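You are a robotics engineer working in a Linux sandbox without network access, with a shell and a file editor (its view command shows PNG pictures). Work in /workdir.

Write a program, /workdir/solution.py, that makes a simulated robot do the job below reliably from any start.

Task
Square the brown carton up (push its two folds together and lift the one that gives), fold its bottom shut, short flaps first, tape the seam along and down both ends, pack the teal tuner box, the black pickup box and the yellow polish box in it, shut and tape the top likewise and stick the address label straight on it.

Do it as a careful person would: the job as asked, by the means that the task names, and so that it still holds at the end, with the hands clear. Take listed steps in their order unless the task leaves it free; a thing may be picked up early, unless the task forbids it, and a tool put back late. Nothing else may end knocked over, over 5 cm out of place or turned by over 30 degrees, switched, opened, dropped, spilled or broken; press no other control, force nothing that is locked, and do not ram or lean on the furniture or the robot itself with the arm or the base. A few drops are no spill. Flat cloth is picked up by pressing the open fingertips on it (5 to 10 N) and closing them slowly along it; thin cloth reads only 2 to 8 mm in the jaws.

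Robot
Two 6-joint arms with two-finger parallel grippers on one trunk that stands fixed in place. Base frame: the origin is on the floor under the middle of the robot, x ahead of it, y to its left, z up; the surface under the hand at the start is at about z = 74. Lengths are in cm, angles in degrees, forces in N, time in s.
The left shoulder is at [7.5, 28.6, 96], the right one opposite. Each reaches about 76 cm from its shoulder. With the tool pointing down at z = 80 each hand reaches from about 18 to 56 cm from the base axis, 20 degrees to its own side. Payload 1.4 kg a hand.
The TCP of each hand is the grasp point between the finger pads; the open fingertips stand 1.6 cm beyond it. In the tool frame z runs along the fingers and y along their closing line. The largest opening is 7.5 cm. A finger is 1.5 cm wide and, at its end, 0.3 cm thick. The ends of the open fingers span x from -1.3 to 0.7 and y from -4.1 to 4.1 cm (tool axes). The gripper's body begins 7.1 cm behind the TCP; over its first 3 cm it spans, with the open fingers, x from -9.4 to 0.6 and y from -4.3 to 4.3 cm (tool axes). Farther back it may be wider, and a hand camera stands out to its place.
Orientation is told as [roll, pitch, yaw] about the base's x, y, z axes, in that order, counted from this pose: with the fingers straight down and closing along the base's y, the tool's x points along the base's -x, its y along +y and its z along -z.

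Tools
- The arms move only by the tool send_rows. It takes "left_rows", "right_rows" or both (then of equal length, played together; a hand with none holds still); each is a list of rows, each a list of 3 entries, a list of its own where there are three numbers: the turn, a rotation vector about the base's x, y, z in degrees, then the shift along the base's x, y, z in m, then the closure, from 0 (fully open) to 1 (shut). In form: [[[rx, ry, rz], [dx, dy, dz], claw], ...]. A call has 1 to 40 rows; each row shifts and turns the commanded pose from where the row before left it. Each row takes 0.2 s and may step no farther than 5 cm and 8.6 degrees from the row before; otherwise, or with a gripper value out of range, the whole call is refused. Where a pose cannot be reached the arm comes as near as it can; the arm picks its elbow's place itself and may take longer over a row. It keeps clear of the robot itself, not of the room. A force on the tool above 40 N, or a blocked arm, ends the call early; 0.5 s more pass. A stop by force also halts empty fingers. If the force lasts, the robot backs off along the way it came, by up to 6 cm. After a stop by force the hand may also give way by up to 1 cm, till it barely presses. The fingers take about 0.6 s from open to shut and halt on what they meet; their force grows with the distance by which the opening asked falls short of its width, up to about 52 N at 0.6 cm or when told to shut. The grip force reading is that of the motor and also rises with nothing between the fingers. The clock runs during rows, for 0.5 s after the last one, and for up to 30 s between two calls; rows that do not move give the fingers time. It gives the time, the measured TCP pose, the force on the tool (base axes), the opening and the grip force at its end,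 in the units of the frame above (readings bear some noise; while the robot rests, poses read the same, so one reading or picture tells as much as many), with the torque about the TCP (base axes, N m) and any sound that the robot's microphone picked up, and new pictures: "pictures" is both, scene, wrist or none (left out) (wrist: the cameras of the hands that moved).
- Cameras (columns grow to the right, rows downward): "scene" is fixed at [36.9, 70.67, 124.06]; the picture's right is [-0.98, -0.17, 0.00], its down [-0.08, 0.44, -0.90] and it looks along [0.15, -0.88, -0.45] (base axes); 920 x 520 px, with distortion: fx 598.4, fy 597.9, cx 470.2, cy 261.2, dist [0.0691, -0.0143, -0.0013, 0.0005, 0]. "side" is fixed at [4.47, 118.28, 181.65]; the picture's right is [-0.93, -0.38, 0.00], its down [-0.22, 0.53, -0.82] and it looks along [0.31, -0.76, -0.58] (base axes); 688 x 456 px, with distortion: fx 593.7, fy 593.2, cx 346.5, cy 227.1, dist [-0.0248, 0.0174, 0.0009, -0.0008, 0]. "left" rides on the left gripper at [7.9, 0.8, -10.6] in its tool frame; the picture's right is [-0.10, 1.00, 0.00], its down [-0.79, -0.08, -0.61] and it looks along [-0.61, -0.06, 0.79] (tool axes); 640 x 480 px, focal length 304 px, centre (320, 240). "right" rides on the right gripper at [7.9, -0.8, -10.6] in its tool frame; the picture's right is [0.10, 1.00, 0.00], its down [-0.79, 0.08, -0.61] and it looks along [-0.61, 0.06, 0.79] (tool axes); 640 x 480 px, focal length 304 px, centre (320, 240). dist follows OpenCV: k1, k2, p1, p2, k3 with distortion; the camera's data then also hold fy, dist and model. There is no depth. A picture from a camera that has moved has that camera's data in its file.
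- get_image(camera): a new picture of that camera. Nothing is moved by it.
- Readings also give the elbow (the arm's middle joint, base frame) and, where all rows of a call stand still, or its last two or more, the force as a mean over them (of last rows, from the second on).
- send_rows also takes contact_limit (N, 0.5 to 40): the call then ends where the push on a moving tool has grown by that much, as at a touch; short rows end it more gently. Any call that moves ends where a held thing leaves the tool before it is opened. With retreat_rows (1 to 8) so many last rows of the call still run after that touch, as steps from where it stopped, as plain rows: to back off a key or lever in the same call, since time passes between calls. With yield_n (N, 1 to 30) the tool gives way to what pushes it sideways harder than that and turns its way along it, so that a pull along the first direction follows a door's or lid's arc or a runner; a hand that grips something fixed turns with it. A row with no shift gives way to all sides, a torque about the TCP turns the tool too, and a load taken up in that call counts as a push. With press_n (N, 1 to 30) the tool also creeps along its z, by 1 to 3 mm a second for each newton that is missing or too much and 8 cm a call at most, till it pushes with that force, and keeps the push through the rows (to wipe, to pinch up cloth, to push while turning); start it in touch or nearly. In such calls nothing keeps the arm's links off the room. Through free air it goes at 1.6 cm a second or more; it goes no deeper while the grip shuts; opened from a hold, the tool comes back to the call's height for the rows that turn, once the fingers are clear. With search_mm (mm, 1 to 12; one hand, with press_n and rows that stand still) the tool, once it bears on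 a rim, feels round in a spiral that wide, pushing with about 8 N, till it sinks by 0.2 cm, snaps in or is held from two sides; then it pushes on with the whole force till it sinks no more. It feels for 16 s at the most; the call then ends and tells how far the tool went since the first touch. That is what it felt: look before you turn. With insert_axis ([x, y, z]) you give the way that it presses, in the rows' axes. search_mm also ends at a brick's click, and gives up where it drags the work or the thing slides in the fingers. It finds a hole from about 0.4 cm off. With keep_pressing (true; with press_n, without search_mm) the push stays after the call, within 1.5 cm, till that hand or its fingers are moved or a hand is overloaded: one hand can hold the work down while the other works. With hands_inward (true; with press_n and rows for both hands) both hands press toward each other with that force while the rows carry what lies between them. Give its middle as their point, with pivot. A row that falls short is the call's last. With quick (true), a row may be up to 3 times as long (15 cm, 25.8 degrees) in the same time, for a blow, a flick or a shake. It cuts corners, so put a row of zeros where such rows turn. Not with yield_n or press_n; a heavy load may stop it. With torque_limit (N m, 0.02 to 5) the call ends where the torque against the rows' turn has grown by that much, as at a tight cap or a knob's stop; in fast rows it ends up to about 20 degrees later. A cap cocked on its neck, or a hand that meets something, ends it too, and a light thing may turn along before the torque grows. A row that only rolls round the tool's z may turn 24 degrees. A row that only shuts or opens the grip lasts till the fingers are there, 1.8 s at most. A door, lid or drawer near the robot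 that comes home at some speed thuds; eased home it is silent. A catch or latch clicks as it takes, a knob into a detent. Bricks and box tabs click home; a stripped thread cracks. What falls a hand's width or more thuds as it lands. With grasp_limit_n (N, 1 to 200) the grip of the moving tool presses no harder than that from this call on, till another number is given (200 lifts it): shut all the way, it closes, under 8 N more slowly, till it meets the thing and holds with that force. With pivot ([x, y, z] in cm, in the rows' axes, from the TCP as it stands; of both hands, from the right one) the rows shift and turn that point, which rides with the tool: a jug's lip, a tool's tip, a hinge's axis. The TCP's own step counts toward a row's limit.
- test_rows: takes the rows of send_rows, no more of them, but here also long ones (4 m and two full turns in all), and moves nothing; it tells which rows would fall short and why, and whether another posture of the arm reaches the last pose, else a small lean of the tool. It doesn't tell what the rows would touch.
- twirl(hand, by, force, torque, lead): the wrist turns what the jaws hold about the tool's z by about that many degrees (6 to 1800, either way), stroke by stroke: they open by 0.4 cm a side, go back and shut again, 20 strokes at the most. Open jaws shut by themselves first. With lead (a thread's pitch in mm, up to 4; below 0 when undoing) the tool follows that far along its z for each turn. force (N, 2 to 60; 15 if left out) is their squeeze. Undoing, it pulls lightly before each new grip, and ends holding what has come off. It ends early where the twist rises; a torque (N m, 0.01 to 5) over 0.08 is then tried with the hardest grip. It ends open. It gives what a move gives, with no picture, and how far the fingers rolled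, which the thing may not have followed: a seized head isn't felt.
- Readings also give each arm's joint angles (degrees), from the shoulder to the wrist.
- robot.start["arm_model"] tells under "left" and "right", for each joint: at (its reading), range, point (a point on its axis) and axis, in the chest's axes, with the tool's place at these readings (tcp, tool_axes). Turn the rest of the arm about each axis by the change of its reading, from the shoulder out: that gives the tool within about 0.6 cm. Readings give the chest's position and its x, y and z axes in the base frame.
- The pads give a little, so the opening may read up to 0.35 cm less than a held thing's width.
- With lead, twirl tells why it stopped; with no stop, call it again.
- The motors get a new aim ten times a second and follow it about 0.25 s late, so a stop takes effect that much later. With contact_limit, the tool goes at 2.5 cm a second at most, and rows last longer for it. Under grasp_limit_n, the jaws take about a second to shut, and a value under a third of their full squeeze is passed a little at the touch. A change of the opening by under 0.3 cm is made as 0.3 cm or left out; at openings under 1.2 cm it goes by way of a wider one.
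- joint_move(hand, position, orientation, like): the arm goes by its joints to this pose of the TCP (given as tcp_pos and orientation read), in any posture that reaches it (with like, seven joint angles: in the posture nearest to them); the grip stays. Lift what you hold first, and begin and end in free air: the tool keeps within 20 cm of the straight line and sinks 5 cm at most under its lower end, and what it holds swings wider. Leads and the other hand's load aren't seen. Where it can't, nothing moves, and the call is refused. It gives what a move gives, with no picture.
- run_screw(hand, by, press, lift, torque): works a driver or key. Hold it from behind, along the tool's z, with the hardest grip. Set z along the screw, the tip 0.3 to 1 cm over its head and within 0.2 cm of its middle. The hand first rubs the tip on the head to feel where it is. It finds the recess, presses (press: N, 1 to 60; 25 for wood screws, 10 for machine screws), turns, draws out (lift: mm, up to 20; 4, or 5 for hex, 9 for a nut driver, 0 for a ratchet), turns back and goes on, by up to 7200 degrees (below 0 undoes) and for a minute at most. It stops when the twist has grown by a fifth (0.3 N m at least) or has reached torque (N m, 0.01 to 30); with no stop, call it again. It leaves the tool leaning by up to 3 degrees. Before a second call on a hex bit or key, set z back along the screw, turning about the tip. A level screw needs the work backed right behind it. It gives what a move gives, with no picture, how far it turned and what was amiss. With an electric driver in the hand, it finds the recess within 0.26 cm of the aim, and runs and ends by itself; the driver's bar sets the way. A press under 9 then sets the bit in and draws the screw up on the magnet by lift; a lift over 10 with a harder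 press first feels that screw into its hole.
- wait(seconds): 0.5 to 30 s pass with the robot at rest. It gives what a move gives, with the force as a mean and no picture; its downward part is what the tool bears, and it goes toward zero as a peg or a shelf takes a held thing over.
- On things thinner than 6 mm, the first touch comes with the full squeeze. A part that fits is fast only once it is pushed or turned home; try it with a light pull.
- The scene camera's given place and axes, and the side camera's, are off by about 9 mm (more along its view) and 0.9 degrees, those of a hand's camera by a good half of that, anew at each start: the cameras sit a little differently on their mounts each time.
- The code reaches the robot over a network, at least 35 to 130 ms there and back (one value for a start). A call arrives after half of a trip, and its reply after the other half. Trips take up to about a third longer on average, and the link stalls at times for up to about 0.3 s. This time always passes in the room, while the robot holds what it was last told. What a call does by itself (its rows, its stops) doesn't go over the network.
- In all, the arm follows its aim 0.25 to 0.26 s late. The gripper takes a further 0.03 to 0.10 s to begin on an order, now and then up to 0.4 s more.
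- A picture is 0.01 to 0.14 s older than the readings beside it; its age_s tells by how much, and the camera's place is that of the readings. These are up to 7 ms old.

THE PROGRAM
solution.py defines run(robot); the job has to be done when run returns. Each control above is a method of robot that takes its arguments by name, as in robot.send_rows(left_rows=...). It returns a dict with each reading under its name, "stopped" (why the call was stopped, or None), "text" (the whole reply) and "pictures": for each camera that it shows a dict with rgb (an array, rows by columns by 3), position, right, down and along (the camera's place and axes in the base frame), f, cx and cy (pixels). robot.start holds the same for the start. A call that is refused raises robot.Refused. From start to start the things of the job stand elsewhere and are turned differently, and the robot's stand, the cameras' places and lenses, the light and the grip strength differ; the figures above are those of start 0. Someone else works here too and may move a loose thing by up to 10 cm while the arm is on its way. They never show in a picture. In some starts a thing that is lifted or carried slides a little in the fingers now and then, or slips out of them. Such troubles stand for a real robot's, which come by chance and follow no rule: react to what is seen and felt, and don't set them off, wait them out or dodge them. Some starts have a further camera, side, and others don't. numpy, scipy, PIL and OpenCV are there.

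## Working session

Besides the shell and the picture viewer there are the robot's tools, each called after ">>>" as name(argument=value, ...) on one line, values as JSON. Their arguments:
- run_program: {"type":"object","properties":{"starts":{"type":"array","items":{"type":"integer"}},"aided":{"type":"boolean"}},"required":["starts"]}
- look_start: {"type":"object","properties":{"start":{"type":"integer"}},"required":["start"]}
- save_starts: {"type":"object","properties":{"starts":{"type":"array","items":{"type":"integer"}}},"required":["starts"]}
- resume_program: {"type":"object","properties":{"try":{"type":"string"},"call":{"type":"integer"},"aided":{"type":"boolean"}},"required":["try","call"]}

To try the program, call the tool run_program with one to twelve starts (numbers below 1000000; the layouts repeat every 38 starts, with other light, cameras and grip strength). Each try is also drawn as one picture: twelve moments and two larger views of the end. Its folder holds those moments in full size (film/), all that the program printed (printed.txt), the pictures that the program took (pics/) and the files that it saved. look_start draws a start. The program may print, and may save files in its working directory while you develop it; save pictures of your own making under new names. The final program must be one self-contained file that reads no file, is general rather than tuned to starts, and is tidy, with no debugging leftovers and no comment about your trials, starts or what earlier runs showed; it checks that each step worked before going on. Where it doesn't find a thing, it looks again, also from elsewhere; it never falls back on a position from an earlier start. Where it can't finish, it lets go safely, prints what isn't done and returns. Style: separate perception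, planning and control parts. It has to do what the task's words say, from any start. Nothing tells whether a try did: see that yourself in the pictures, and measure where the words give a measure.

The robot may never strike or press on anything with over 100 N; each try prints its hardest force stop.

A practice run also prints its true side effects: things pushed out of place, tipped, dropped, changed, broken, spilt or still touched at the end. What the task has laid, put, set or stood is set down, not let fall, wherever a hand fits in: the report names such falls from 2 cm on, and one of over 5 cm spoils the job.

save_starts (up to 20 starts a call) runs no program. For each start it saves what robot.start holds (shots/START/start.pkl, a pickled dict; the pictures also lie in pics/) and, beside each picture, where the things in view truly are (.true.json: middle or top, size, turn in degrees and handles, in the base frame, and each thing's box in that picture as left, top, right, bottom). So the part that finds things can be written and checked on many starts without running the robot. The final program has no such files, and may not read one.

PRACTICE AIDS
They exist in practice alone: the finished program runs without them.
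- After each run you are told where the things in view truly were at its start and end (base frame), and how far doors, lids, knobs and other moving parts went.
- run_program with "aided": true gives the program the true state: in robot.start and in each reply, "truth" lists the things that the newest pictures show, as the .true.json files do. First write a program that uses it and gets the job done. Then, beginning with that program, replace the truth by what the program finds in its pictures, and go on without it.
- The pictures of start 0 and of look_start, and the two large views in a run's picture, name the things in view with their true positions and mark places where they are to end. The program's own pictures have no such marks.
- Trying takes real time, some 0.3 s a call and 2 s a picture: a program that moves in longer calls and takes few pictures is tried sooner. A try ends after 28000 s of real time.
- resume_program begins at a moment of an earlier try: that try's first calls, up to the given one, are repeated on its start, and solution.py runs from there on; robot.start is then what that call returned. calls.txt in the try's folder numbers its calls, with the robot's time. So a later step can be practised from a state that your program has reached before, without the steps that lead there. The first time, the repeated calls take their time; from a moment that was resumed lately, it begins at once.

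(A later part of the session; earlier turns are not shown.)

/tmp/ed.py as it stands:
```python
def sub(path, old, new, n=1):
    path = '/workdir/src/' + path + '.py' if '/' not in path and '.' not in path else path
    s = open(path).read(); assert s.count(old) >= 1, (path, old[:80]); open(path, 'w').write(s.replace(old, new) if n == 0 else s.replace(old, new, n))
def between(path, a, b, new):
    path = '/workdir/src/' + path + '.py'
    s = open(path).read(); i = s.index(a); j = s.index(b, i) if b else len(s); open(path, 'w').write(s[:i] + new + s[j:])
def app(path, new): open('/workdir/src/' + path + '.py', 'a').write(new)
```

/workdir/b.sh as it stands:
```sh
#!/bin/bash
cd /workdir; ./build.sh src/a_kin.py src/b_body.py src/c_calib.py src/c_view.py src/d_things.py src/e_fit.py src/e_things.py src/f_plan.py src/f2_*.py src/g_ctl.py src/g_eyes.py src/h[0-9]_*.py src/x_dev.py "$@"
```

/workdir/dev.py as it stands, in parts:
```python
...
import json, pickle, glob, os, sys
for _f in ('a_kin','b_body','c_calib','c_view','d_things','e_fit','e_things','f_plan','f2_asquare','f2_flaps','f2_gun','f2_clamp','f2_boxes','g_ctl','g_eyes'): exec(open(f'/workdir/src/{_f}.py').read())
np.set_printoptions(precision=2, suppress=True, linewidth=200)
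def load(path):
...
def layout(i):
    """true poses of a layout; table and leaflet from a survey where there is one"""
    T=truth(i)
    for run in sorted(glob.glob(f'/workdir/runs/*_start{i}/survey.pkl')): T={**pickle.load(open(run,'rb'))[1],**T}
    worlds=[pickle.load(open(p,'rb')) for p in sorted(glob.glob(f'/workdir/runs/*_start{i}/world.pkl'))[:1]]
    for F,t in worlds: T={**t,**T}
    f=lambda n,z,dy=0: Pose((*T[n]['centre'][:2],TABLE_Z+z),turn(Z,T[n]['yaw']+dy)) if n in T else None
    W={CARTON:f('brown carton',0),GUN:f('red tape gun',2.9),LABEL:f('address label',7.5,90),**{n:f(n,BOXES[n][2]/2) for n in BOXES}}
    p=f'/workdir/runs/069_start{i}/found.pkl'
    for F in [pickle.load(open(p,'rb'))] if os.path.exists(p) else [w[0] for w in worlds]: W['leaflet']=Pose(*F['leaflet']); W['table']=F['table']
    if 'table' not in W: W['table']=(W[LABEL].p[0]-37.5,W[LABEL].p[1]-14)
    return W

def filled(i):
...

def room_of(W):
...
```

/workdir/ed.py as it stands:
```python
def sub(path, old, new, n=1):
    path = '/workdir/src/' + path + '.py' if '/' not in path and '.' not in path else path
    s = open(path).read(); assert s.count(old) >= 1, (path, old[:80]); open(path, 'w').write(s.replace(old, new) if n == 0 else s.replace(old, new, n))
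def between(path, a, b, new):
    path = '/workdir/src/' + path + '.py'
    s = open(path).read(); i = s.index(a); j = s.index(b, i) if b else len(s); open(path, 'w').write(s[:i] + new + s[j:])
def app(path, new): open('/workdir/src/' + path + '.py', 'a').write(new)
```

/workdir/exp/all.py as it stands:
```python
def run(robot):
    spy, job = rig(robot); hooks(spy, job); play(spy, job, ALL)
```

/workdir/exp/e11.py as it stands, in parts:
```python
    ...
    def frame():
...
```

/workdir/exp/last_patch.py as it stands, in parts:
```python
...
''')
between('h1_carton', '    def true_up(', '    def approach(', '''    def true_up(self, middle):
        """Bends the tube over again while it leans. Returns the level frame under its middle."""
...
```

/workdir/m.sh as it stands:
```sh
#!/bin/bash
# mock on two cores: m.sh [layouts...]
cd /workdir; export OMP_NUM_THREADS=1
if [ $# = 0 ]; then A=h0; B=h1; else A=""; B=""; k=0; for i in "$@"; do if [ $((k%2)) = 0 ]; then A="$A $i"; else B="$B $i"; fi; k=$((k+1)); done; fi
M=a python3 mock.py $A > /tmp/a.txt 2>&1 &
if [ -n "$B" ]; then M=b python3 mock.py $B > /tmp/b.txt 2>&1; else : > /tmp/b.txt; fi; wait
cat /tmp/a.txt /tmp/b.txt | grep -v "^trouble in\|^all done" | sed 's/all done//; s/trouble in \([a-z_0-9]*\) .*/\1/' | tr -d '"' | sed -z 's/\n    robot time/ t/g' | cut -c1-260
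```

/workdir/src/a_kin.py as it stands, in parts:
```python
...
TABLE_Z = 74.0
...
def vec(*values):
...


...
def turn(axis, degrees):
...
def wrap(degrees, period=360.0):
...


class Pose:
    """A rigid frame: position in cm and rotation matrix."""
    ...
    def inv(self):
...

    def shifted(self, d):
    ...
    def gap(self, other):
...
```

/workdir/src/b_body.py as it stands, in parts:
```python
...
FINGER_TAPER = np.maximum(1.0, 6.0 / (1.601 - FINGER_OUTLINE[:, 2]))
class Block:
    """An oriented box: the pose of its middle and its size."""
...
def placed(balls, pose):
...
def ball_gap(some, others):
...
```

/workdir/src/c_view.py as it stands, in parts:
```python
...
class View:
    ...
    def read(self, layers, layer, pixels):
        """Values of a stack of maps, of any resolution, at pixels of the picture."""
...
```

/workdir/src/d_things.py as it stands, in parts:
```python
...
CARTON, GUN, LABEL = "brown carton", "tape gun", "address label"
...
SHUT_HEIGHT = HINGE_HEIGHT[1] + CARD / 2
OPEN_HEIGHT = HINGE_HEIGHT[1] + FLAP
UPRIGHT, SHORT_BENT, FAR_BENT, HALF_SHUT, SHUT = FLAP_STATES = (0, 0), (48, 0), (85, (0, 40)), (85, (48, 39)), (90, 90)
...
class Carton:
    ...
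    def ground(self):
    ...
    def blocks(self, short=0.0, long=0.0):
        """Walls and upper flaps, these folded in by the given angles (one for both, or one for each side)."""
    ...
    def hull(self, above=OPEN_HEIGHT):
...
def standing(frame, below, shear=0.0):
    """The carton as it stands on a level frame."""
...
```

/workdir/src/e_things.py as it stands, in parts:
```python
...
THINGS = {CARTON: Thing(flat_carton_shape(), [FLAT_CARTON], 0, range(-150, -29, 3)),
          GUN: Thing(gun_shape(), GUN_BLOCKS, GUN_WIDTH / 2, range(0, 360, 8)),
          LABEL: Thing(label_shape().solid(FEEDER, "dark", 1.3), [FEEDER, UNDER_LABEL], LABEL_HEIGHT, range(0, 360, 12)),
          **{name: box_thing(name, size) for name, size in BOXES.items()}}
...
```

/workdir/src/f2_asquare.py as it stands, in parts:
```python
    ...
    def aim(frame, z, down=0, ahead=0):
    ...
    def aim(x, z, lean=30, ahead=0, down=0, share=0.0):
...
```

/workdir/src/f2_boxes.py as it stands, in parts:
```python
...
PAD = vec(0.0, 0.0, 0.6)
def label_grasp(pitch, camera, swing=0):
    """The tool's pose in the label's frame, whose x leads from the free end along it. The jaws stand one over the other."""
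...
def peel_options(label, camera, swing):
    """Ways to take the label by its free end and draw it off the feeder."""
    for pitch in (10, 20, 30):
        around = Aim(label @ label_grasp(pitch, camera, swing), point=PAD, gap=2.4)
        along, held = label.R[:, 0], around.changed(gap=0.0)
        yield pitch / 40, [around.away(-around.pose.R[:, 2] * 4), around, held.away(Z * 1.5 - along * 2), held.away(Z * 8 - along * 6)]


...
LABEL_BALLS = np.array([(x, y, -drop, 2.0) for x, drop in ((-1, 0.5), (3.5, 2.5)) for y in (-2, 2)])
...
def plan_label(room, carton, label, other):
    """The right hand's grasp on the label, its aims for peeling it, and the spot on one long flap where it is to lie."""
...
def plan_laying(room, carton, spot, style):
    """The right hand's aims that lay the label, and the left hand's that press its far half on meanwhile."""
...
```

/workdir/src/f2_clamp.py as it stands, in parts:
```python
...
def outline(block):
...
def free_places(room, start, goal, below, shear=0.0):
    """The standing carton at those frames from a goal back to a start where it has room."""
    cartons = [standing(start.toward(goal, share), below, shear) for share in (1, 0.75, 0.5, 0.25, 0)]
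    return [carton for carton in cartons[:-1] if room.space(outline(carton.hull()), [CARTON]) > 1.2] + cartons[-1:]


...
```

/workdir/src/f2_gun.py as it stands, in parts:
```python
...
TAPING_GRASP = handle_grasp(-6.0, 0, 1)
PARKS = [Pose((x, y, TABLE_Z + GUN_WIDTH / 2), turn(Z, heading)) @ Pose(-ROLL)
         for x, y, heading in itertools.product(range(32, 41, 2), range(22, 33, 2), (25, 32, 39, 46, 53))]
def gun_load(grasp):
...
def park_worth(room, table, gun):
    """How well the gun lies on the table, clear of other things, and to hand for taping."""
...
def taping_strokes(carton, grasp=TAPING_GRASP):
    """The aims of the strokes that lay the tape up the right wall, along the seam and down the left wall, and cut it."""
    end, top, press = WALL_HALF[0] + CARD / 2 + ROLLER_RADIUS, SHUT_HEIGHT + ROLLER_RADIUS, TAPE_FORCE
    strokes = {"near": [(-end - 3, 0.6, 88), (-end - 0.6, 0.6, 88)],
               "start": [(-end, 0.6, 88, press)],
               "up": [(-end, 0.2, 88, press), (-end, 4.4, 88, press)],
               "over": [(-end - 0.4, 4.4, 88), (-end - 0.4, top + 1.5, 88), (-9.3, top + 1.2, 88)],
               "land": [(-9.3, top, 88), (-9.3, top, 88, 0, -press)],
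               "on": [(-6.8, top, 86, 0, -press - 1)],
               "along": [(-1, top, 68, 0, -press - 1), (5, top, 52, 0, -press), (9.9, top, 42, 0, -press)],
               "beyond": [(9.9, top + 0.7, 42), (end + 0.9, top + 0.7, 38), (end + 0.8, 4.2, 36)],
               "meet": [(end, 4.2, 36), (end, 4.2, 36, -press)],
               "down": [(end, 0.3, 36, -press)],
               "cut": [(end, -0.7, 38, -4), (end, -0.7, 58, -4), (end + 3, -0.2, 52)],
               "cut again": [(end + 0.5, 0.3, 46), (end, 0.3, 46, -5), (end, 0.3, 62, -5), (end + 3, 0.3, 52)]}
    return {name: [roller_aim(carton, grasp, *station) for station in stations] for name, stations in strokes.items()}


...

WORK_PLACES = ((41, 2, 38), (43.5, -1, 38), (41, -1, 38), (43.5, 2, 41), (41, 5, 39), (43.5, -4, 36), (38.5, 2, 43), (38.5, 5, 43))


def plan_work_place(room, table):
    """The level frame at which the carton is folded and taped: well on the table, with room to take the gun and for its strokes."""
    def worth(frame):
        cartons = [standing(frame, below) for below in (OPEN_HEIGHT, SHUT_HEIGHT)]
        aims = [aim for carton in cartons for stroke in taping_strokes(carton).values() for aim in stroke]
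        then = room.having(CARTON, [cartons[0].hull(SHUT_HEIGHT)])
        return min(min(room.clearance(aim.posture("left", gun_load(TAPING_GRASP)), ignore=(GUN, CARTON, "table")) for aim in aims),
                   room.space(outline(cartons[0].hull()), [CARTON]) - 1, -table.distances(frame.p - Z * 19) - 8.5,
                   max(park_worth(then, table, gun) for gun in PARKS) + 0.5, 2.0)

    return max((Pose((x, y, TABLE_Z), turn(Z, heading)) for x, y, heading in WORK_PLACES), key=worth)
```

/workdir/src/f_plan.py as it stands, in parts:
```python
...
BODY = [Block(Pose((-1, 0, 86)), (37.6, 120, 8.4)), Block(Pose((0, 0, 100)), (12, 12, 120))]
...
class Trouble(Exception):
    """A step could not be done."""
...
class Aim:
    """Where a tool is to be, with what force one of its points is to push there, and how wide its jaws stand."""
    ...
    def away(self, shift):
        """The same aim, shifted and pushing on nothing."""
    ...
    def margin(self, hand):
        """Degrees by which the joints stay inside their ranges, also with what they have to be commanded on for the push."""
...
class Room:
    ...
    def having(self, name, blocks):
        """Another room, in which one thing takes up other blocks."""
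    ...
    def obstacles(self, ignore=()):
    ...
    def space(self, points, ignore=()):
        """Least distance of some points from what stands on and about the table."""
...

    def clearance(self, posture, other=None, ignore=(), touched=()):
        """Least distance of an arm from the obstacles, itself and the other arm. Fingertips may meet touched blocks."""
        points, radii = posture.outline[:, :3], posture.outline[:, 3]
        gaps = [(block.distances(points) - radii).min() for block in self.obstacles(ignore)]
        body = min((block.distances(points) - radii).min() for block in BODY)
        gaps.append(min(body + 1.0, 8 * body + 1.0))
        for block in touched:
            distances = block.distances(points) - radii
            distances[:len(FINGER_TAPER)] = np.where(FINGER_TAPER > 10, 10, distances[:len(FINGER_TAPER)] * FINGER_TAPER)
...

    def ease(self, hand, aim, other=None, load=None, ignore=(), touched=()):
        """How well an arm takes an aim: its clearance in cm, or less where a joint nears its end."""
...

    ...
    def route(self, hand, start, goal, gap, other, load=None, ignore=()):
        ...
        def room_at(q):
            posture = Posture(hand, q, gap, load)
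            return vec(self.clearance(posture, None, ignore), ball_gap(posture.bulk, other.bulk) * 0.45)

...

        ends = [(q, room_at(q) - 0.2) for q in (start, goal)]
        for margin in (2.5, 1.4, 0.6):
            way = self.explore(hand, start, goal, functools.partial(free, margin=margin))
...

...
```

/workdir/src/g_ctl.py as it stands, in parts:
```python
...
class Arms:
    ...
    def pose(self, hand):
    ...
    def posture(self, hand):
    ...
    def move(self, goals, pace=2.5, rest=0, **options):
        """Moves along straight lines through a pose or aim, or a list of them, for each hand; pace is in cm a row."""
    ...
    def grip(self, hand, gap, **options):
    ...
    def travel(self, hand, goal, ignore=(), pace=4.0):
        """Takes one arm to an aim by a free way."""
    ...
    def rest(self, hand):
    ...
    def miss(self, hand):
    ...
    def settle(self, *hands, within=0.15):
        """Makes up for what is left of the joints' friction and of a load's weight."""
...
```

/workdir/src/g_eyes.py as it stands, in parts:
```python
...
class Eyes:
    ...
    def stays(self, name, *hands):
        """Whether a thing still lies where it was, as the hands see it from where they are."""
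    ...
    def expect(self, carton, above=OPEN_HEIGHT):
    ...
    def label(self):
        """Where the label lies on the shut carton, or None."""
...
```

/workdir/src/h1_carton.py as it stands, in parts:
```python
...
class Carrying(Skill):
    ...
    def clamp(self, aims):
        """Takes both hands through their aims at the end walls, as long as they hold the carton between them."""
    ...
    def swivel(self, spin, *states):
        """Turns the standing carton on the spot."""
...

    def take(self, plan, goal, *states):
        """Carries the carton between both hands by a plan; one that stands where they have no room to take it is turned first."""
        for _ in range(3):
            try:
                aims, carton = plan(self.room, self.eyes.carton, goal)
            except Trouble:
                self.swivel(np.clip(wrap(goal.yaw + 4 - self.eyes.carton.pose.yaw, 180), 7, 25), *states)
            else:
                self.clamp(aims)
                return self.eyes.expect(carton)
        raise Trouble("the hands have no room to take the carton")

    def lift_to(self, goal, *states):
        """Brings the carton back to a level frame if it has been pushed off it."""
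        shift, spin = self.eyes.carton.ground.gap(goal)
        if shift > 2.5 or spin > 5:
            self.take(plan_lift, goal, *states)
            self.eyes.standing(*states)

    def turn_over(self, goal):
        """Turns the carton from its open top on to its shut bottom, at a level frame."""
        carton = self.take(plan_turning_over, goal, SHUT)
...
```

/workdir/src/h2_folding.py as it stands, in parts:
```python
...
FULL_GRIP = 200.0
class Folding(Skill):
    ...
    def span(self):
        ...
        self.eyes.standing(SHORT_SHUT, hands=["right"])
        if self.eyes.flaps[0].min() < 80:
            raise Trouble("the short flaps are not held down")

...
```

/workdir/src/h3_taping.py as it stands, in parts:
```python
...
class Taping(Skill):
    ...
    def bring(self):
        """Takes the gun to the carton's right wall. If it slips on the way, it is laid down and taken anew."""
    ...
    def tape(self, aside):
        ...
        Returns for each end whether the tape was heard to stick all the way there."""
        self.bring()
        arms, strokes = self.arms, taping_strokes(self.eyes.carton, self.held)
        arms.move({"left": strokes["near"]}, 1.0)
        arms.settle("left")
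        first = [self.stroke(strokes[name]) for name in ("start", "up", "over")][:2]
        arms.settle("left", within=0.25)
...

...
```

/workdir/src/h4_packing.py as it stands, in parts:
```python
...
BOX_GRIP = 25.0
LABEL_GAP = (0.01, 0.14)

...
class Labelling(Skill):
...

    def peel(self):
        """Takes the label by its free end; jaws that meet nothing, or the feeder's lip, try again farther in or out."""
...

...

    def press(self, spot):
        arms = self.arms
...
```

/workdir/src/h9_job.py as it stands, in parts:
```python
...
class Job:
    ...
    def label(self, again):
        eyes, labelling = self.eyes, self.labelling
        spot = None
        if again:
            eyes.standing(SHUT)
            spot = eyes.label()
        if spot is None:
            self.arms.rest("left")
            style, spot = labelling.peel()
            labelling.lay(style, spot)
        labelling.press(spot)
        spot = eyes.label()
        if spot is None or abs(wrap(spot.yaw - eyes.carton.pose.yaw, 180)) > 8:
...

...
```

```bash
cd /workdir && cat > /tmp/p.py <<'EOF'
from ed import *
# label
sub('h4_packing', 'LABEL_GAP = (0.01, 0.14)', 'LABEL_GAP = 0.14')
between('h4_packing', '    def peel(self):', '    def press(self, spot):', '''    held = None

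    def peel(self):
        """Takes the label by its free end and draws it off. Notes how it is held, and the spot for it."""
        arms, eyes, deeper = self.arms, self.eyes, 0.0
        for _ in range(7):
            style, aims, spot = plan_label(self.room, eyes.carton, eyes.places[LABEL] @ Pose(X * deeper), arms.posture("left"))
            arms.travel("right", aims[0])
            if not eyes.stays(LABEL, "right"):
                continue
            arms.settle("right")
            arms.move({"right": aims[1]}, 0.8)
            arms.settle("right")
            amiss = self.pinch()
            if not amiss:
                self.held = style, spot
                arms.move({"right": aims[2]}, 0.5)
                return arms.move({"right": aims[3]}, 0.8)
            deeper += amiss
            arms.move({"right": aims[1]}, rest=2)
            arms.move({"right": aims[0]}, 1.0)
        raise Trouble("the hand does not get hold of it")

    def pinch(self):
        """Shuts the jaws. Returns how much deeper they have to go, if they meet the feeder's lip or nothing.
        The label hardly shows in their opening, but it lifts the hand a little."""
        arms, height = self.arms, self.arms.pose("right").p[2]
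        try:
            arms.grip("right", 0.0, grasp_limit_n=FULL_GRIP)
        except Halted:
            arms.grip("right", 0.0)
        if arms.gap("right") > LABEL_GAP:
            return -0.8
        return 0.0 if arms.gap("right") > 0 or arms.pose("right").p[2] > height + 0.05 else 0.6

    def lay(self):
        """Lays the label that the hand holds on its spot, and returns that."""
        arms, (style, spot) = self.arms, self.held
        lay, dabs = plan_laying(self.room, self.eyes.carton, spot, style)
        arms.load["right"] = placed(LABEL_BALLS, label_grasp(20, *style).inv())
        arms.travel("right", lay[0])
        arms.settle("right")
        arms.load["right"] = None
        arms.move({"right": lay[1:4]}, 0.8)
        arms.travel("left", dabs[0].away(Z * 2))
        arms.settle("left")
        arms.move({"left": dabs[:5]}, 0.8)
        self.held = None
        arms.move({"right": lay[4]}, rest=2)
        arms.move({"right": lay[5]}, 0.6)
        arms.move({"right": lay[6], "left": dabs[5]}, 1.5)
        arms.rest("right")
        return spot

''')
between('h9_job', '        spot = None\n        if again:', '        labelling.press(spot)', '''        spot = None
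        if again and not labelling.held:
            eyes.standing(SHUT)
            spot = eyes.label()
        if spot is None:
            self.arms.rest("left")
            if not labelling.held:
                labelling.peel()
            spot = labelling.lay()
''')
sub('f2_boxes', 'around = Aim(label @ label_grasp(pitch, camera, swing), point=PAD, gap=2.4)', 'around = Aim(label @ label_grasp(pitch, camera, swing).shifted(Z * (pitch - 10) / 90), point=PAD, gap=2.4)')
# span
sub('h2_folding', 'if self.eyes.flaps[0].min() < 80:', 'if self.eyes.flaps[0, 0] < 80 or np.linalg.norm(arms.miss("left")) > 1.5:')
# route
between('f_plan', '    def clearance(self', '    def ease(', '''    def gaps(self, posture, ignore=(), touched=()):
        """The distances of an arm from the obstacles and from itself. Fingertips may meet touched blocks."""
        points, radii = posture.outline[:, :3], posture.outline[:, 3]
        gaps = [(block.distances(points) - radii).min() for block in self.obstacles(ignore)]
        body = min((block.distances(points) - radii).min() for block in BODY)
        for block in touched:
            distances = block.distances(points) - radii
            distances[:len(FINGER_TAPER)] = np.where(FINGER_TAPER > 10, 10, distances[:len(FINGER_TAPER)] * FINGER_TAPER)
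            gaps.append(distances.min())
        return gaps + [min(body + 1.0, 8 * body + 1.0), ball_gap(posture.front, posture.upper_arm) - 1.5]

    def clearance(self, posture, other=None, ignore=(), touched=()):
        return float(min(self.gaps(posture, ignore, touched) + ([] if other is None else [ball_gap(posture.bulk, other.bulk)])))

''')
sub('f_plan', 'return vec(self.clearance(posture, None, ignore), ball_gap(posture.bulk, other.bulk) * 0.45)', 'return vec(*self.gaps(posture, ignore), ball_gap(posture.bulk, other.bulk) * 0.45)')
sub('f_plan', '''        ends = [(q, room_at(q) - 0.2) for q in (start, goal)]
''', '''        ends = [(q, room_at(q)) for q in (start, goal)]
        for _, have in ends:
            have[:-1] = np.minimum(have[:-1], max(have[:-1].min(), 0.4))
            have -= 0.2
''')
# approach
sub('f2_gun', '"near": [(-end - 3, 0.6, 88), (-end - 0.6, 0.6, 88)],', '"near": [(-end - 2.5, 6.5, 88), (-end - 1.0, 3.0, 88), (-end - 0.6, 0.6, 88)],')
sub('h3_taping', '''        arms.move({"left": strokes["near"]}, 1.0)
        arms.settle("left")
''', '''        if np.linalg.norm(arms.pose("right").p - holding) > 0.7:
            raise Trouble("the carton has been pushed off its place")
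        arms.settle("left", within=0.4)
        arms.move({"left": strokes["near"]}, 1.0)
        arms.settle("left")
''')
sub('h3_taping', '''        self.bring()
        arms, strokes''', '''        holding = self.arms.pose("right").p
        self.bring()
        arms, strokes''')
EOF
python3 /tmp/p.py && grep -n "^def vec" -A2 src/a_kin.py && grep -n "SHUT_HEIGHT =\|OPEN_HEIGHT =\|ROLLER_RADIUS =\|WALL_HALF =" src/*.py
cat > /tmp/w.py <<'EOF'
exec(open('/workdir/dev.py').read())
import sys
PL = list(WORK_PLACES) + [(39.5,2,46),(39.5,-1,46),(40.5,-1,46),(40.5,-4,46),(40.5,2,46),(41,2,43),(41,-1,43),(39.5,5,46)]
def parts(room, table, frame):
    cartons = [standing(frame, below) for below in (OPEN_HEIGHT, SHUT_HEIGHT)]
    aims = [aim for carton in cartons for stroke in taping_strokes(carton).values() for aim in stroke]
    then = room.having(CARTON, [cartons[0].hull(SHUT_HEIGHT)])
    return (min(room.clearance(aim.posture("left", gun_load(TAPING_GRASP)), ignore=(GUN, CARTON, "table")) for aim in aims),
               room.space(outline(cartons[0].hull()), [CARTON]), -table.distances(frame.p - Z * 19) - 8.5,
               max(park_worth(then, table, gun) for gun in PARKS) + 0.5, min(a.margin("left") for a in aims))
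for i in map(int, sys.argv[1:]):
    W = filled(i); room = room_of(W); e = W['table']; table = Block(Pose((e[0]+50,e[1]+100,54)),(100,200,40))
    print('layout', i, np.round(e,1))
    for x,y,h in PL: print('   ', (x,y,h), np.round(parts(room, table, Pose((x,y,TABLE_Z), turn(Z,h))),1))
EOF
OMP_NUM_THREADS=1 python3 /tmp/w.py 21 > /tmp/o1 & OMP_NUM_THREADS=1 python3 /tmp/w.py 34 28 > /tmp/o2; wait; paste <(cut -c1-60 /tmp/o1) <(head -17 /tmp/o2 | cut -c20-60) <(tail -17 /tmp/o2 | cut -c20-60)
```

```text
18:def vec(*values):
19-    return np.array(values, float)
20-
src/d_things.py:8:WALL_HALF = vec(11.17, 8.17)
src/d_things.py:10:SHUT_HEIGHT = HINGE_HEIGHT[1] + CARD / 2
src/d_things.py:11:OPEN_HEIGHT = HINGE_HEIGHT[1] + FLAP
src/d_things.py:91:ROLLER_RADIUS = 1.2
layout 21 [ 17.6 -54.2]	4.6]	0. ]
    (41, 2, 38) [ 0.6 -0.  10.5  1.7  9.6]	.5  1.9 10.5  3.8  9.6]	.5  2.3 10.5  2.2  9.6]
    (43.5, -1, 38) [-1.8 -2.4 10.5  3.3 11.5]	[-2.3  0.1 10.5  3.9 11.5]	[-3.   0.9 10.5  3.6 11.5]
    (41, -1, 38) [ 0.4 -0.2 10.5  2.3 10.7]	0.2  2.2 10.5  3.9 10.7]	1.8  3.  10.5  3.3 10.7]
    (43.5, 2, 41) [-0.6 -2.1 10.5  2.3 10.5]	-1.8 -0.2 10.5  3.9 10.5]	-1.1  0.1 10.5  2.9 10.5]
    (41, 5, 39) [-0.9 -0.7 10.5  0.5  9.3]	.5  1.6 10.5  2.5  9.3]	.1  1.6 10.5  0.5  9.3]
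    (43.5, -4, 36) [-2.6 -2.6 10.5  3.7 13. ]	[-2.6  0.4 10.5  4.  13. ]	[-2.9  1.7 10.5  3.9 13. ]
    (38.5, 2, 43) [-2.2  2.3 10.5  1.2  9.2]	-2.2  4.2 10.5  2.5  9.2]	-2.2  4.4 10.5  1.2  9.2]
    (38.5, 5, 43) [-2.2  0.6 10.5  0.5  8.7]	-2.2  3.9 10.5  1.7  8.7]	-2.2  2.7 10.5  0.4  8.7]
    (39.5, 2, 46) [ 1.   1.5 10.5  1.6  9.6]	 1.   3.3 10.5  2.7  9.6]	 1.   3.3 10.5  1.6  9.6]
    (39.5, -1, 46) [ 1.   1.4 10.5  2.3 11.2]	[ 1.   3.6 10.5  3.8 11.2]	[ 1.   4.1 10.5  2.3 11.2]
    (40.5, -1, 46) [ 1.6  0.5 10.5  2.3 11.7]	[ 1.6  2.6 10.5  3.9 11.7]	[ 1.6  3.2 10.5  3.  11.7]
    (40.5, -4, 46) [ 1.6  0.3 10.5  3.3 13.8]	[ 1.6  2.9 10.5  3.9 13.8]	[ 1.3  3.9 10.5  3.5 13.8]
    (40.5, 2, 46) [ 1.6  0.7 10.5  1.7 10. ]	 1.6  2.4 10.5  3.4 10. ]	 1.6  2.5 10.5  2.2 10. ]
    (41, 2, 43) [ 0.9  0.1 10.5  1.7  9.9]	.9  1.9 10.5  3.8  9.9]	.6  2.1 10.5  2.2  9.9]
    (41, -1, 43) [ 1.9 -0.1 10.5  2.3 11.4]	1.2  2.2 10.5  3.9 11.4]	0.4  2.8 10.5  3.3 11.4]
    (39.5, 5, 46) [ 1.   0.5 10.5  0.5  8.7]	 1.   3.  10.5  2.2  8.7]	 1.   2.6 10.5  0.5  8.7]
```

```bash
cd /workdir && cat > /tmp/p.py <<'EOF'
from ed import *
between('f2_gun', 'WORK_PLACES = ', '\n\n\ndef plan_work_place', '''WORK_PLACES = ((43.5, -1, 38), (41, 2, 38), (41, -1, 38), (43.5, 2, 41), (41, 5, 39), (43.5, -4, 36), (41, -1, 43), (40.5, -1, 46), (39.5, 2, 46))''')
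sub('f2_clamp', '[CARTON]) > 1.2] + cartons[-1:]', '[CARTON]) > 0.7] + cartons[-1:]')
between('h1_carton', '    def take(self', '    def turn_over(', '''    def take(self, plan, goal, *states):
        """Carries the carton between both hands by a plan; one that stands where they have no room to take it is turned first."""
        for _ in range(3):
            try:
                aims, carton = plan(self.room, self.eyes.carton, goal)
            except Trouble:
                spin = wrap(goal.yaw + 4 - self.eyes.carton.pose.yaw, 180)
                self.swivel(np.clip(abs(spin), 7, 25) * (-1 if spin < -4 else 1), *states)
            else:
                self.clamp(aims)
                return self.eyes.expect(carton)
        raise Trouble("the hands have no room to take the carton")

    def lift_to(self, goal, *states):
        """Brings the carton back to a level frame if it has been pushed off it, as far as there is room for that."""
        shift, spin = self.eyes.carton.ground.gap(goal)
        if (shift > 2.5 or spin > 5) and len(free_places(self.room, self.eyes.carton.ground, goal, self.eyes.carton.below)) > 1:
            self.take(plan_lift, goal, *states)
            self.eyes.standing(*states)

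''')
EOF
python3 /tmp/p.py
cat > /tmp/w.py <<'EOF'
exec(open('/workdir/dev.py').read())
import sys
def parts(room, table, frame):
    cartons = [standing(frame, below) for below in (OPEN_HEIGHT, SHUT_HEIGHT)]
    aims = [aim for carton in cartons for stroke in taping_strokes(carton).values() for aim in stroke]
    then = room.having(CARTON, [cartons[0].hull(SHUT_HEIGHT)])
    return (min(room.clearance(aim.posture("left", gun_load(TAPING_GRASP)), ignore=(GUN, CARTON, "table")) for aim in aims),
               room.space(outline(cartons[0].hull()), [CARTON]), -table.distances(frame.p - Z * 19) - 8.5,
               max(park_worth(then, table, gun) for gun in PARKS) + 0.5)
for i in range(int(sys.argv[1]),38,2):
    W = filled(i)
    if any(W[n] is None for n in THINGS): print(i,'n/a'); continue
    room = room_of(W); e = W['table']; table = Block(Pose((e[0]+50,e[1]+100,54)),(100,200,40))
    b = plan_work_place(room, table)
    print(i, b.p[:2], round(b.yaw), np.round(parts(room, table, b),1), 'L' if 'leaflet' in W else '')
EOF
OMP_NUM_THREADS=1 python3 /tmp/w.py 0 > /tmp/o1 & OMP_NUM_THREADS=1 python3 /tmp/w.py 1 > /tmp/o2; wait; paste /tmp/o1 /tmp/o2
```

```text
0 [43.5 -1. ] 38 [4.3 6.2 2.4 3.8] L	1 [43.5 -1. ] 38 [ 2.5  5.6 10.5  2.5] L
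2 [43.5 -1. ] 38 [ 4.3 10.4  7.2  3.9] L	3 [43.5 -1. ] 38 [4.3 4.7 2.4 3.8] L
4 [43.5 -1. ] 38 [4.3 8.8 8.9 3.6] 	5 [43.5 -1. ] 38 [ 4.3  7.4 10.5  3.6] 
6 [43.5 -1. ] 38 [4.3 4.3 7.8 3.9] L	7 [43.5 -1. ] 38 [4.3 4.5 9.  2.3] 
8 [43.5 -4. ] 36 [ 4.3  6.9 10.5  3.2] L	9 [43.5 -1. ] 38 [ 2.7  5.4 10.5  2.7] L
10 [43.5 -1. ] 38 [4.3 5.  8.7 3.9] 	11 [43.5 -1. ] 38 [4.3 8.1 6.6 3.9] 
12 [43.5 -1. ] 38 [4.3 4.1 2.4 2.3] L	13 [43.5 -1. ] 38 [4.3 5.3 8.7 3.9] 
14 [43.5 -1. ] 38 [4.3 6.5 7.8 3.9] L	15 [43.5 -1. ] 38 [4.3 7.  9.  3.9] 
16 [43.5 -1. ] 38 [ 4.3  6.7 10.5  3.6] 	17 [43.5 -1. ] 38 [4.3 6.1 9.9 3.9] 
18 [43.5 -1. ] 38 [4.3 5.9 8.9 3.9] 	19 [43.5 -1. ] 38 [4.3 4.9 5.  3.9] 
20 [43.5 -1. ] 38 [4.3 5.9 7.1 3.9] 	21 [39.5  2. ] 46 [ 1.   1.5 10.5  1.6] L
22 [43.5 -1. ] 38 [4.3 7.  9.  3.9] 	23 [43.5 -1. ] 38 [4.3 5.6 7.2 3.9] L
24 [43.5 -1. ] 38 [ 3.5  3.7 10.5  3.9] 	25 [43.5 -1. ] 38 [ 4.   4.8 10.5  3.9] 
26 [43.5 -1. ] 38 [ 3.9  4.3 10.5  3.9] 	27 [43.5 -1. ] 38 [4.3 6.2 8.2 3.9] 
28 [40.5 -1. ] 46 [ 1.6  3.2 10.5  3. ] L	29 [43.5 -1. ] 38 [ 4.3 11.4  2.4  3.5] L
30 [43.5 -1. ] 38 [4.3 8.3 5.9 3.9] 	31 [43.5 -1. ] 38 [ 4.3 11.6  2.6  3.6] 
32 [43.5 -1. ] 38 [4.3 4.2 7.9 3.9] 	33 [41.  5.] 39 [ 1.8  4.1 10.1  2.5] L
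34 [40.5 -1. ] 46 [ 1.6  2.6 10.5  3.9] L	35 [43.5 -1. ] 38 [4.3 9.5 9.  3.6] 
36 [43.5 -1. ] 38 [4.3 9.1 9.6 3.9] 	37 [43.5 -1. ] 38 [4.3 3.5 3.  3.8] L
```

```bash
cd /workdir && python3 - <<'EOF'
s=open('dev.py').read()
s=s.replace("sorted(glob.glob(f'/workdir/runs/*_start{i}/world.pkl'))[:1]]","sorted(p for k in (0,38) for p in glob.glob(f'/workdir/runs/*_start{i+k}/world.pkl'))[:1]]")
open('dev.py','w').write(s)
EOF
OMP_NUM_THREADS=1 python3 /tmp/w.py 0 > /tmp/o1 & OMP_NUM_THREADS=1 python3 /tmp/w.py 1 > /tmp/o2; wait; cat /tmp/o1 /tmp/o2 | grep -v "43.5 -1. \] 38 .* L"; cat mock_more.py; ./b.sh exp/e41.py exp/all.py
```

```text
8 [43.5 -4. ] 36 [ 4.3  6.9 10.5  3.2] L
28 [40.5 -1. ] 46 [ 1.6  3.2 10.5  3. ] L
34 [40.5 -1. ] 46 [ 1.6  2.6 10.5  3.9] L
17 [43.5  2. ] 41 [2.4 3.2 7.8 3.9] L
21 [39.5  2. ] 46 [ 1.   1.5 10.5  1.6] L
33 [41.  5.] 39 [ 1.8  4.1 10.1  2.5] L
Taping.holds = lambda s: s.arms.gap("left") < 1
_gap = Arms.gap
Arms.gap = lambda s, h: max(_gap(s, h), 0.26)
Packing.holds = lambda s, n: True
if os.environ.get("WHY"):
    _D = {}; exec(open('/workdir/dev.py').read(), _D)
    _choose = Room.choose
    def choose(s, hand, options, *others, **c):
        options = list(options)
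        try: return _choose(s, hand, options, *others, **c)
        except Trouble:
            e, aims = s.rank(hand, options, *others, **{**c, 'least': -100})
            aims = sum(aims.values(), []) if isinstance(aims, dict) else aims
            print("\n  no room", hand, round(e, 1), traceback.extract_stack()[-2].name)
            for k, a in enumerate(aims):
                o = others[0] if others else None
                o = o[k] if isinstance(o, list) else o
                w = _D['why'](s, hand, a, o, others[1] if len(others) > 1 else None, c['touched'][k] if c.get('touched') else (), c.get('ignore', ()), c.get('least', 0.8) + 0.01)
                if w: print("    ", k, a.place.round(1), w)
            raise
    Room.choose = choose
Labelling.holds = lambda s: True
```

```bash
cd /workdir && echo 'Labelling.pinch = lambda s: 0.0' >> mock_more.py && time SHEAR=5 WHY=1 ./m.sh 21 34 28 17 33 8 0 12
```

```text
21  t 697 cpu 64 []
28  t 692 cpu 64 []
33 
  no room right 1.3 look_at
     0 [40.6 -3.8 95.4] {'other': 0.9} t 720 cpu 48 []
0  t 660 cpu 39 []
34  t 692 cpu 53 []
17  t 672 cpu 66 []
8  t 664 cpu 46 []
12 
  no room left 0.4 plan_clamp
     2 [53.6  4.3 83.1] {'t0': (-0.1, 6)}
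     3 [53.7  4.4 83.1] {'t0': (0.0, 6)}
     4 [52.7  5.6 85.5] {'t0': (0.0, 6)}
     5 [51.5  7.2 87.2] {'t0': (0.0, 6)}
     6 [50.9  8.  88. ] {'t0': (0.0, 6)}
     7 [50.9  8.  89.5] {'t0': (-0.0, 6)}
     8 [58.6 -1.9 89.5] {'t0': (-0.0, 6)}
     9 [57.1  0.1 87.7] {'t0': (-0.0, 6)}
     10 [54.7  3.1 86.8] {'t0': (0.0, 6)}
     11 [52.7  5.7 85.2] {'t0': (-0.0, 6)}
     12 [51.2  7.6 83.3] {'t0': (-0.0, 6)}
     13 [51.2  7.6 83.3] {'t0': (-0.0, 6)} t 675 cpu 45 []
real	3m37.294s
user	7m4.188s
sys	0m1.262s
```

```bash
cd /workdir
./b.sh exp/e41.py exp/all.py
```

```text
(no output)
```

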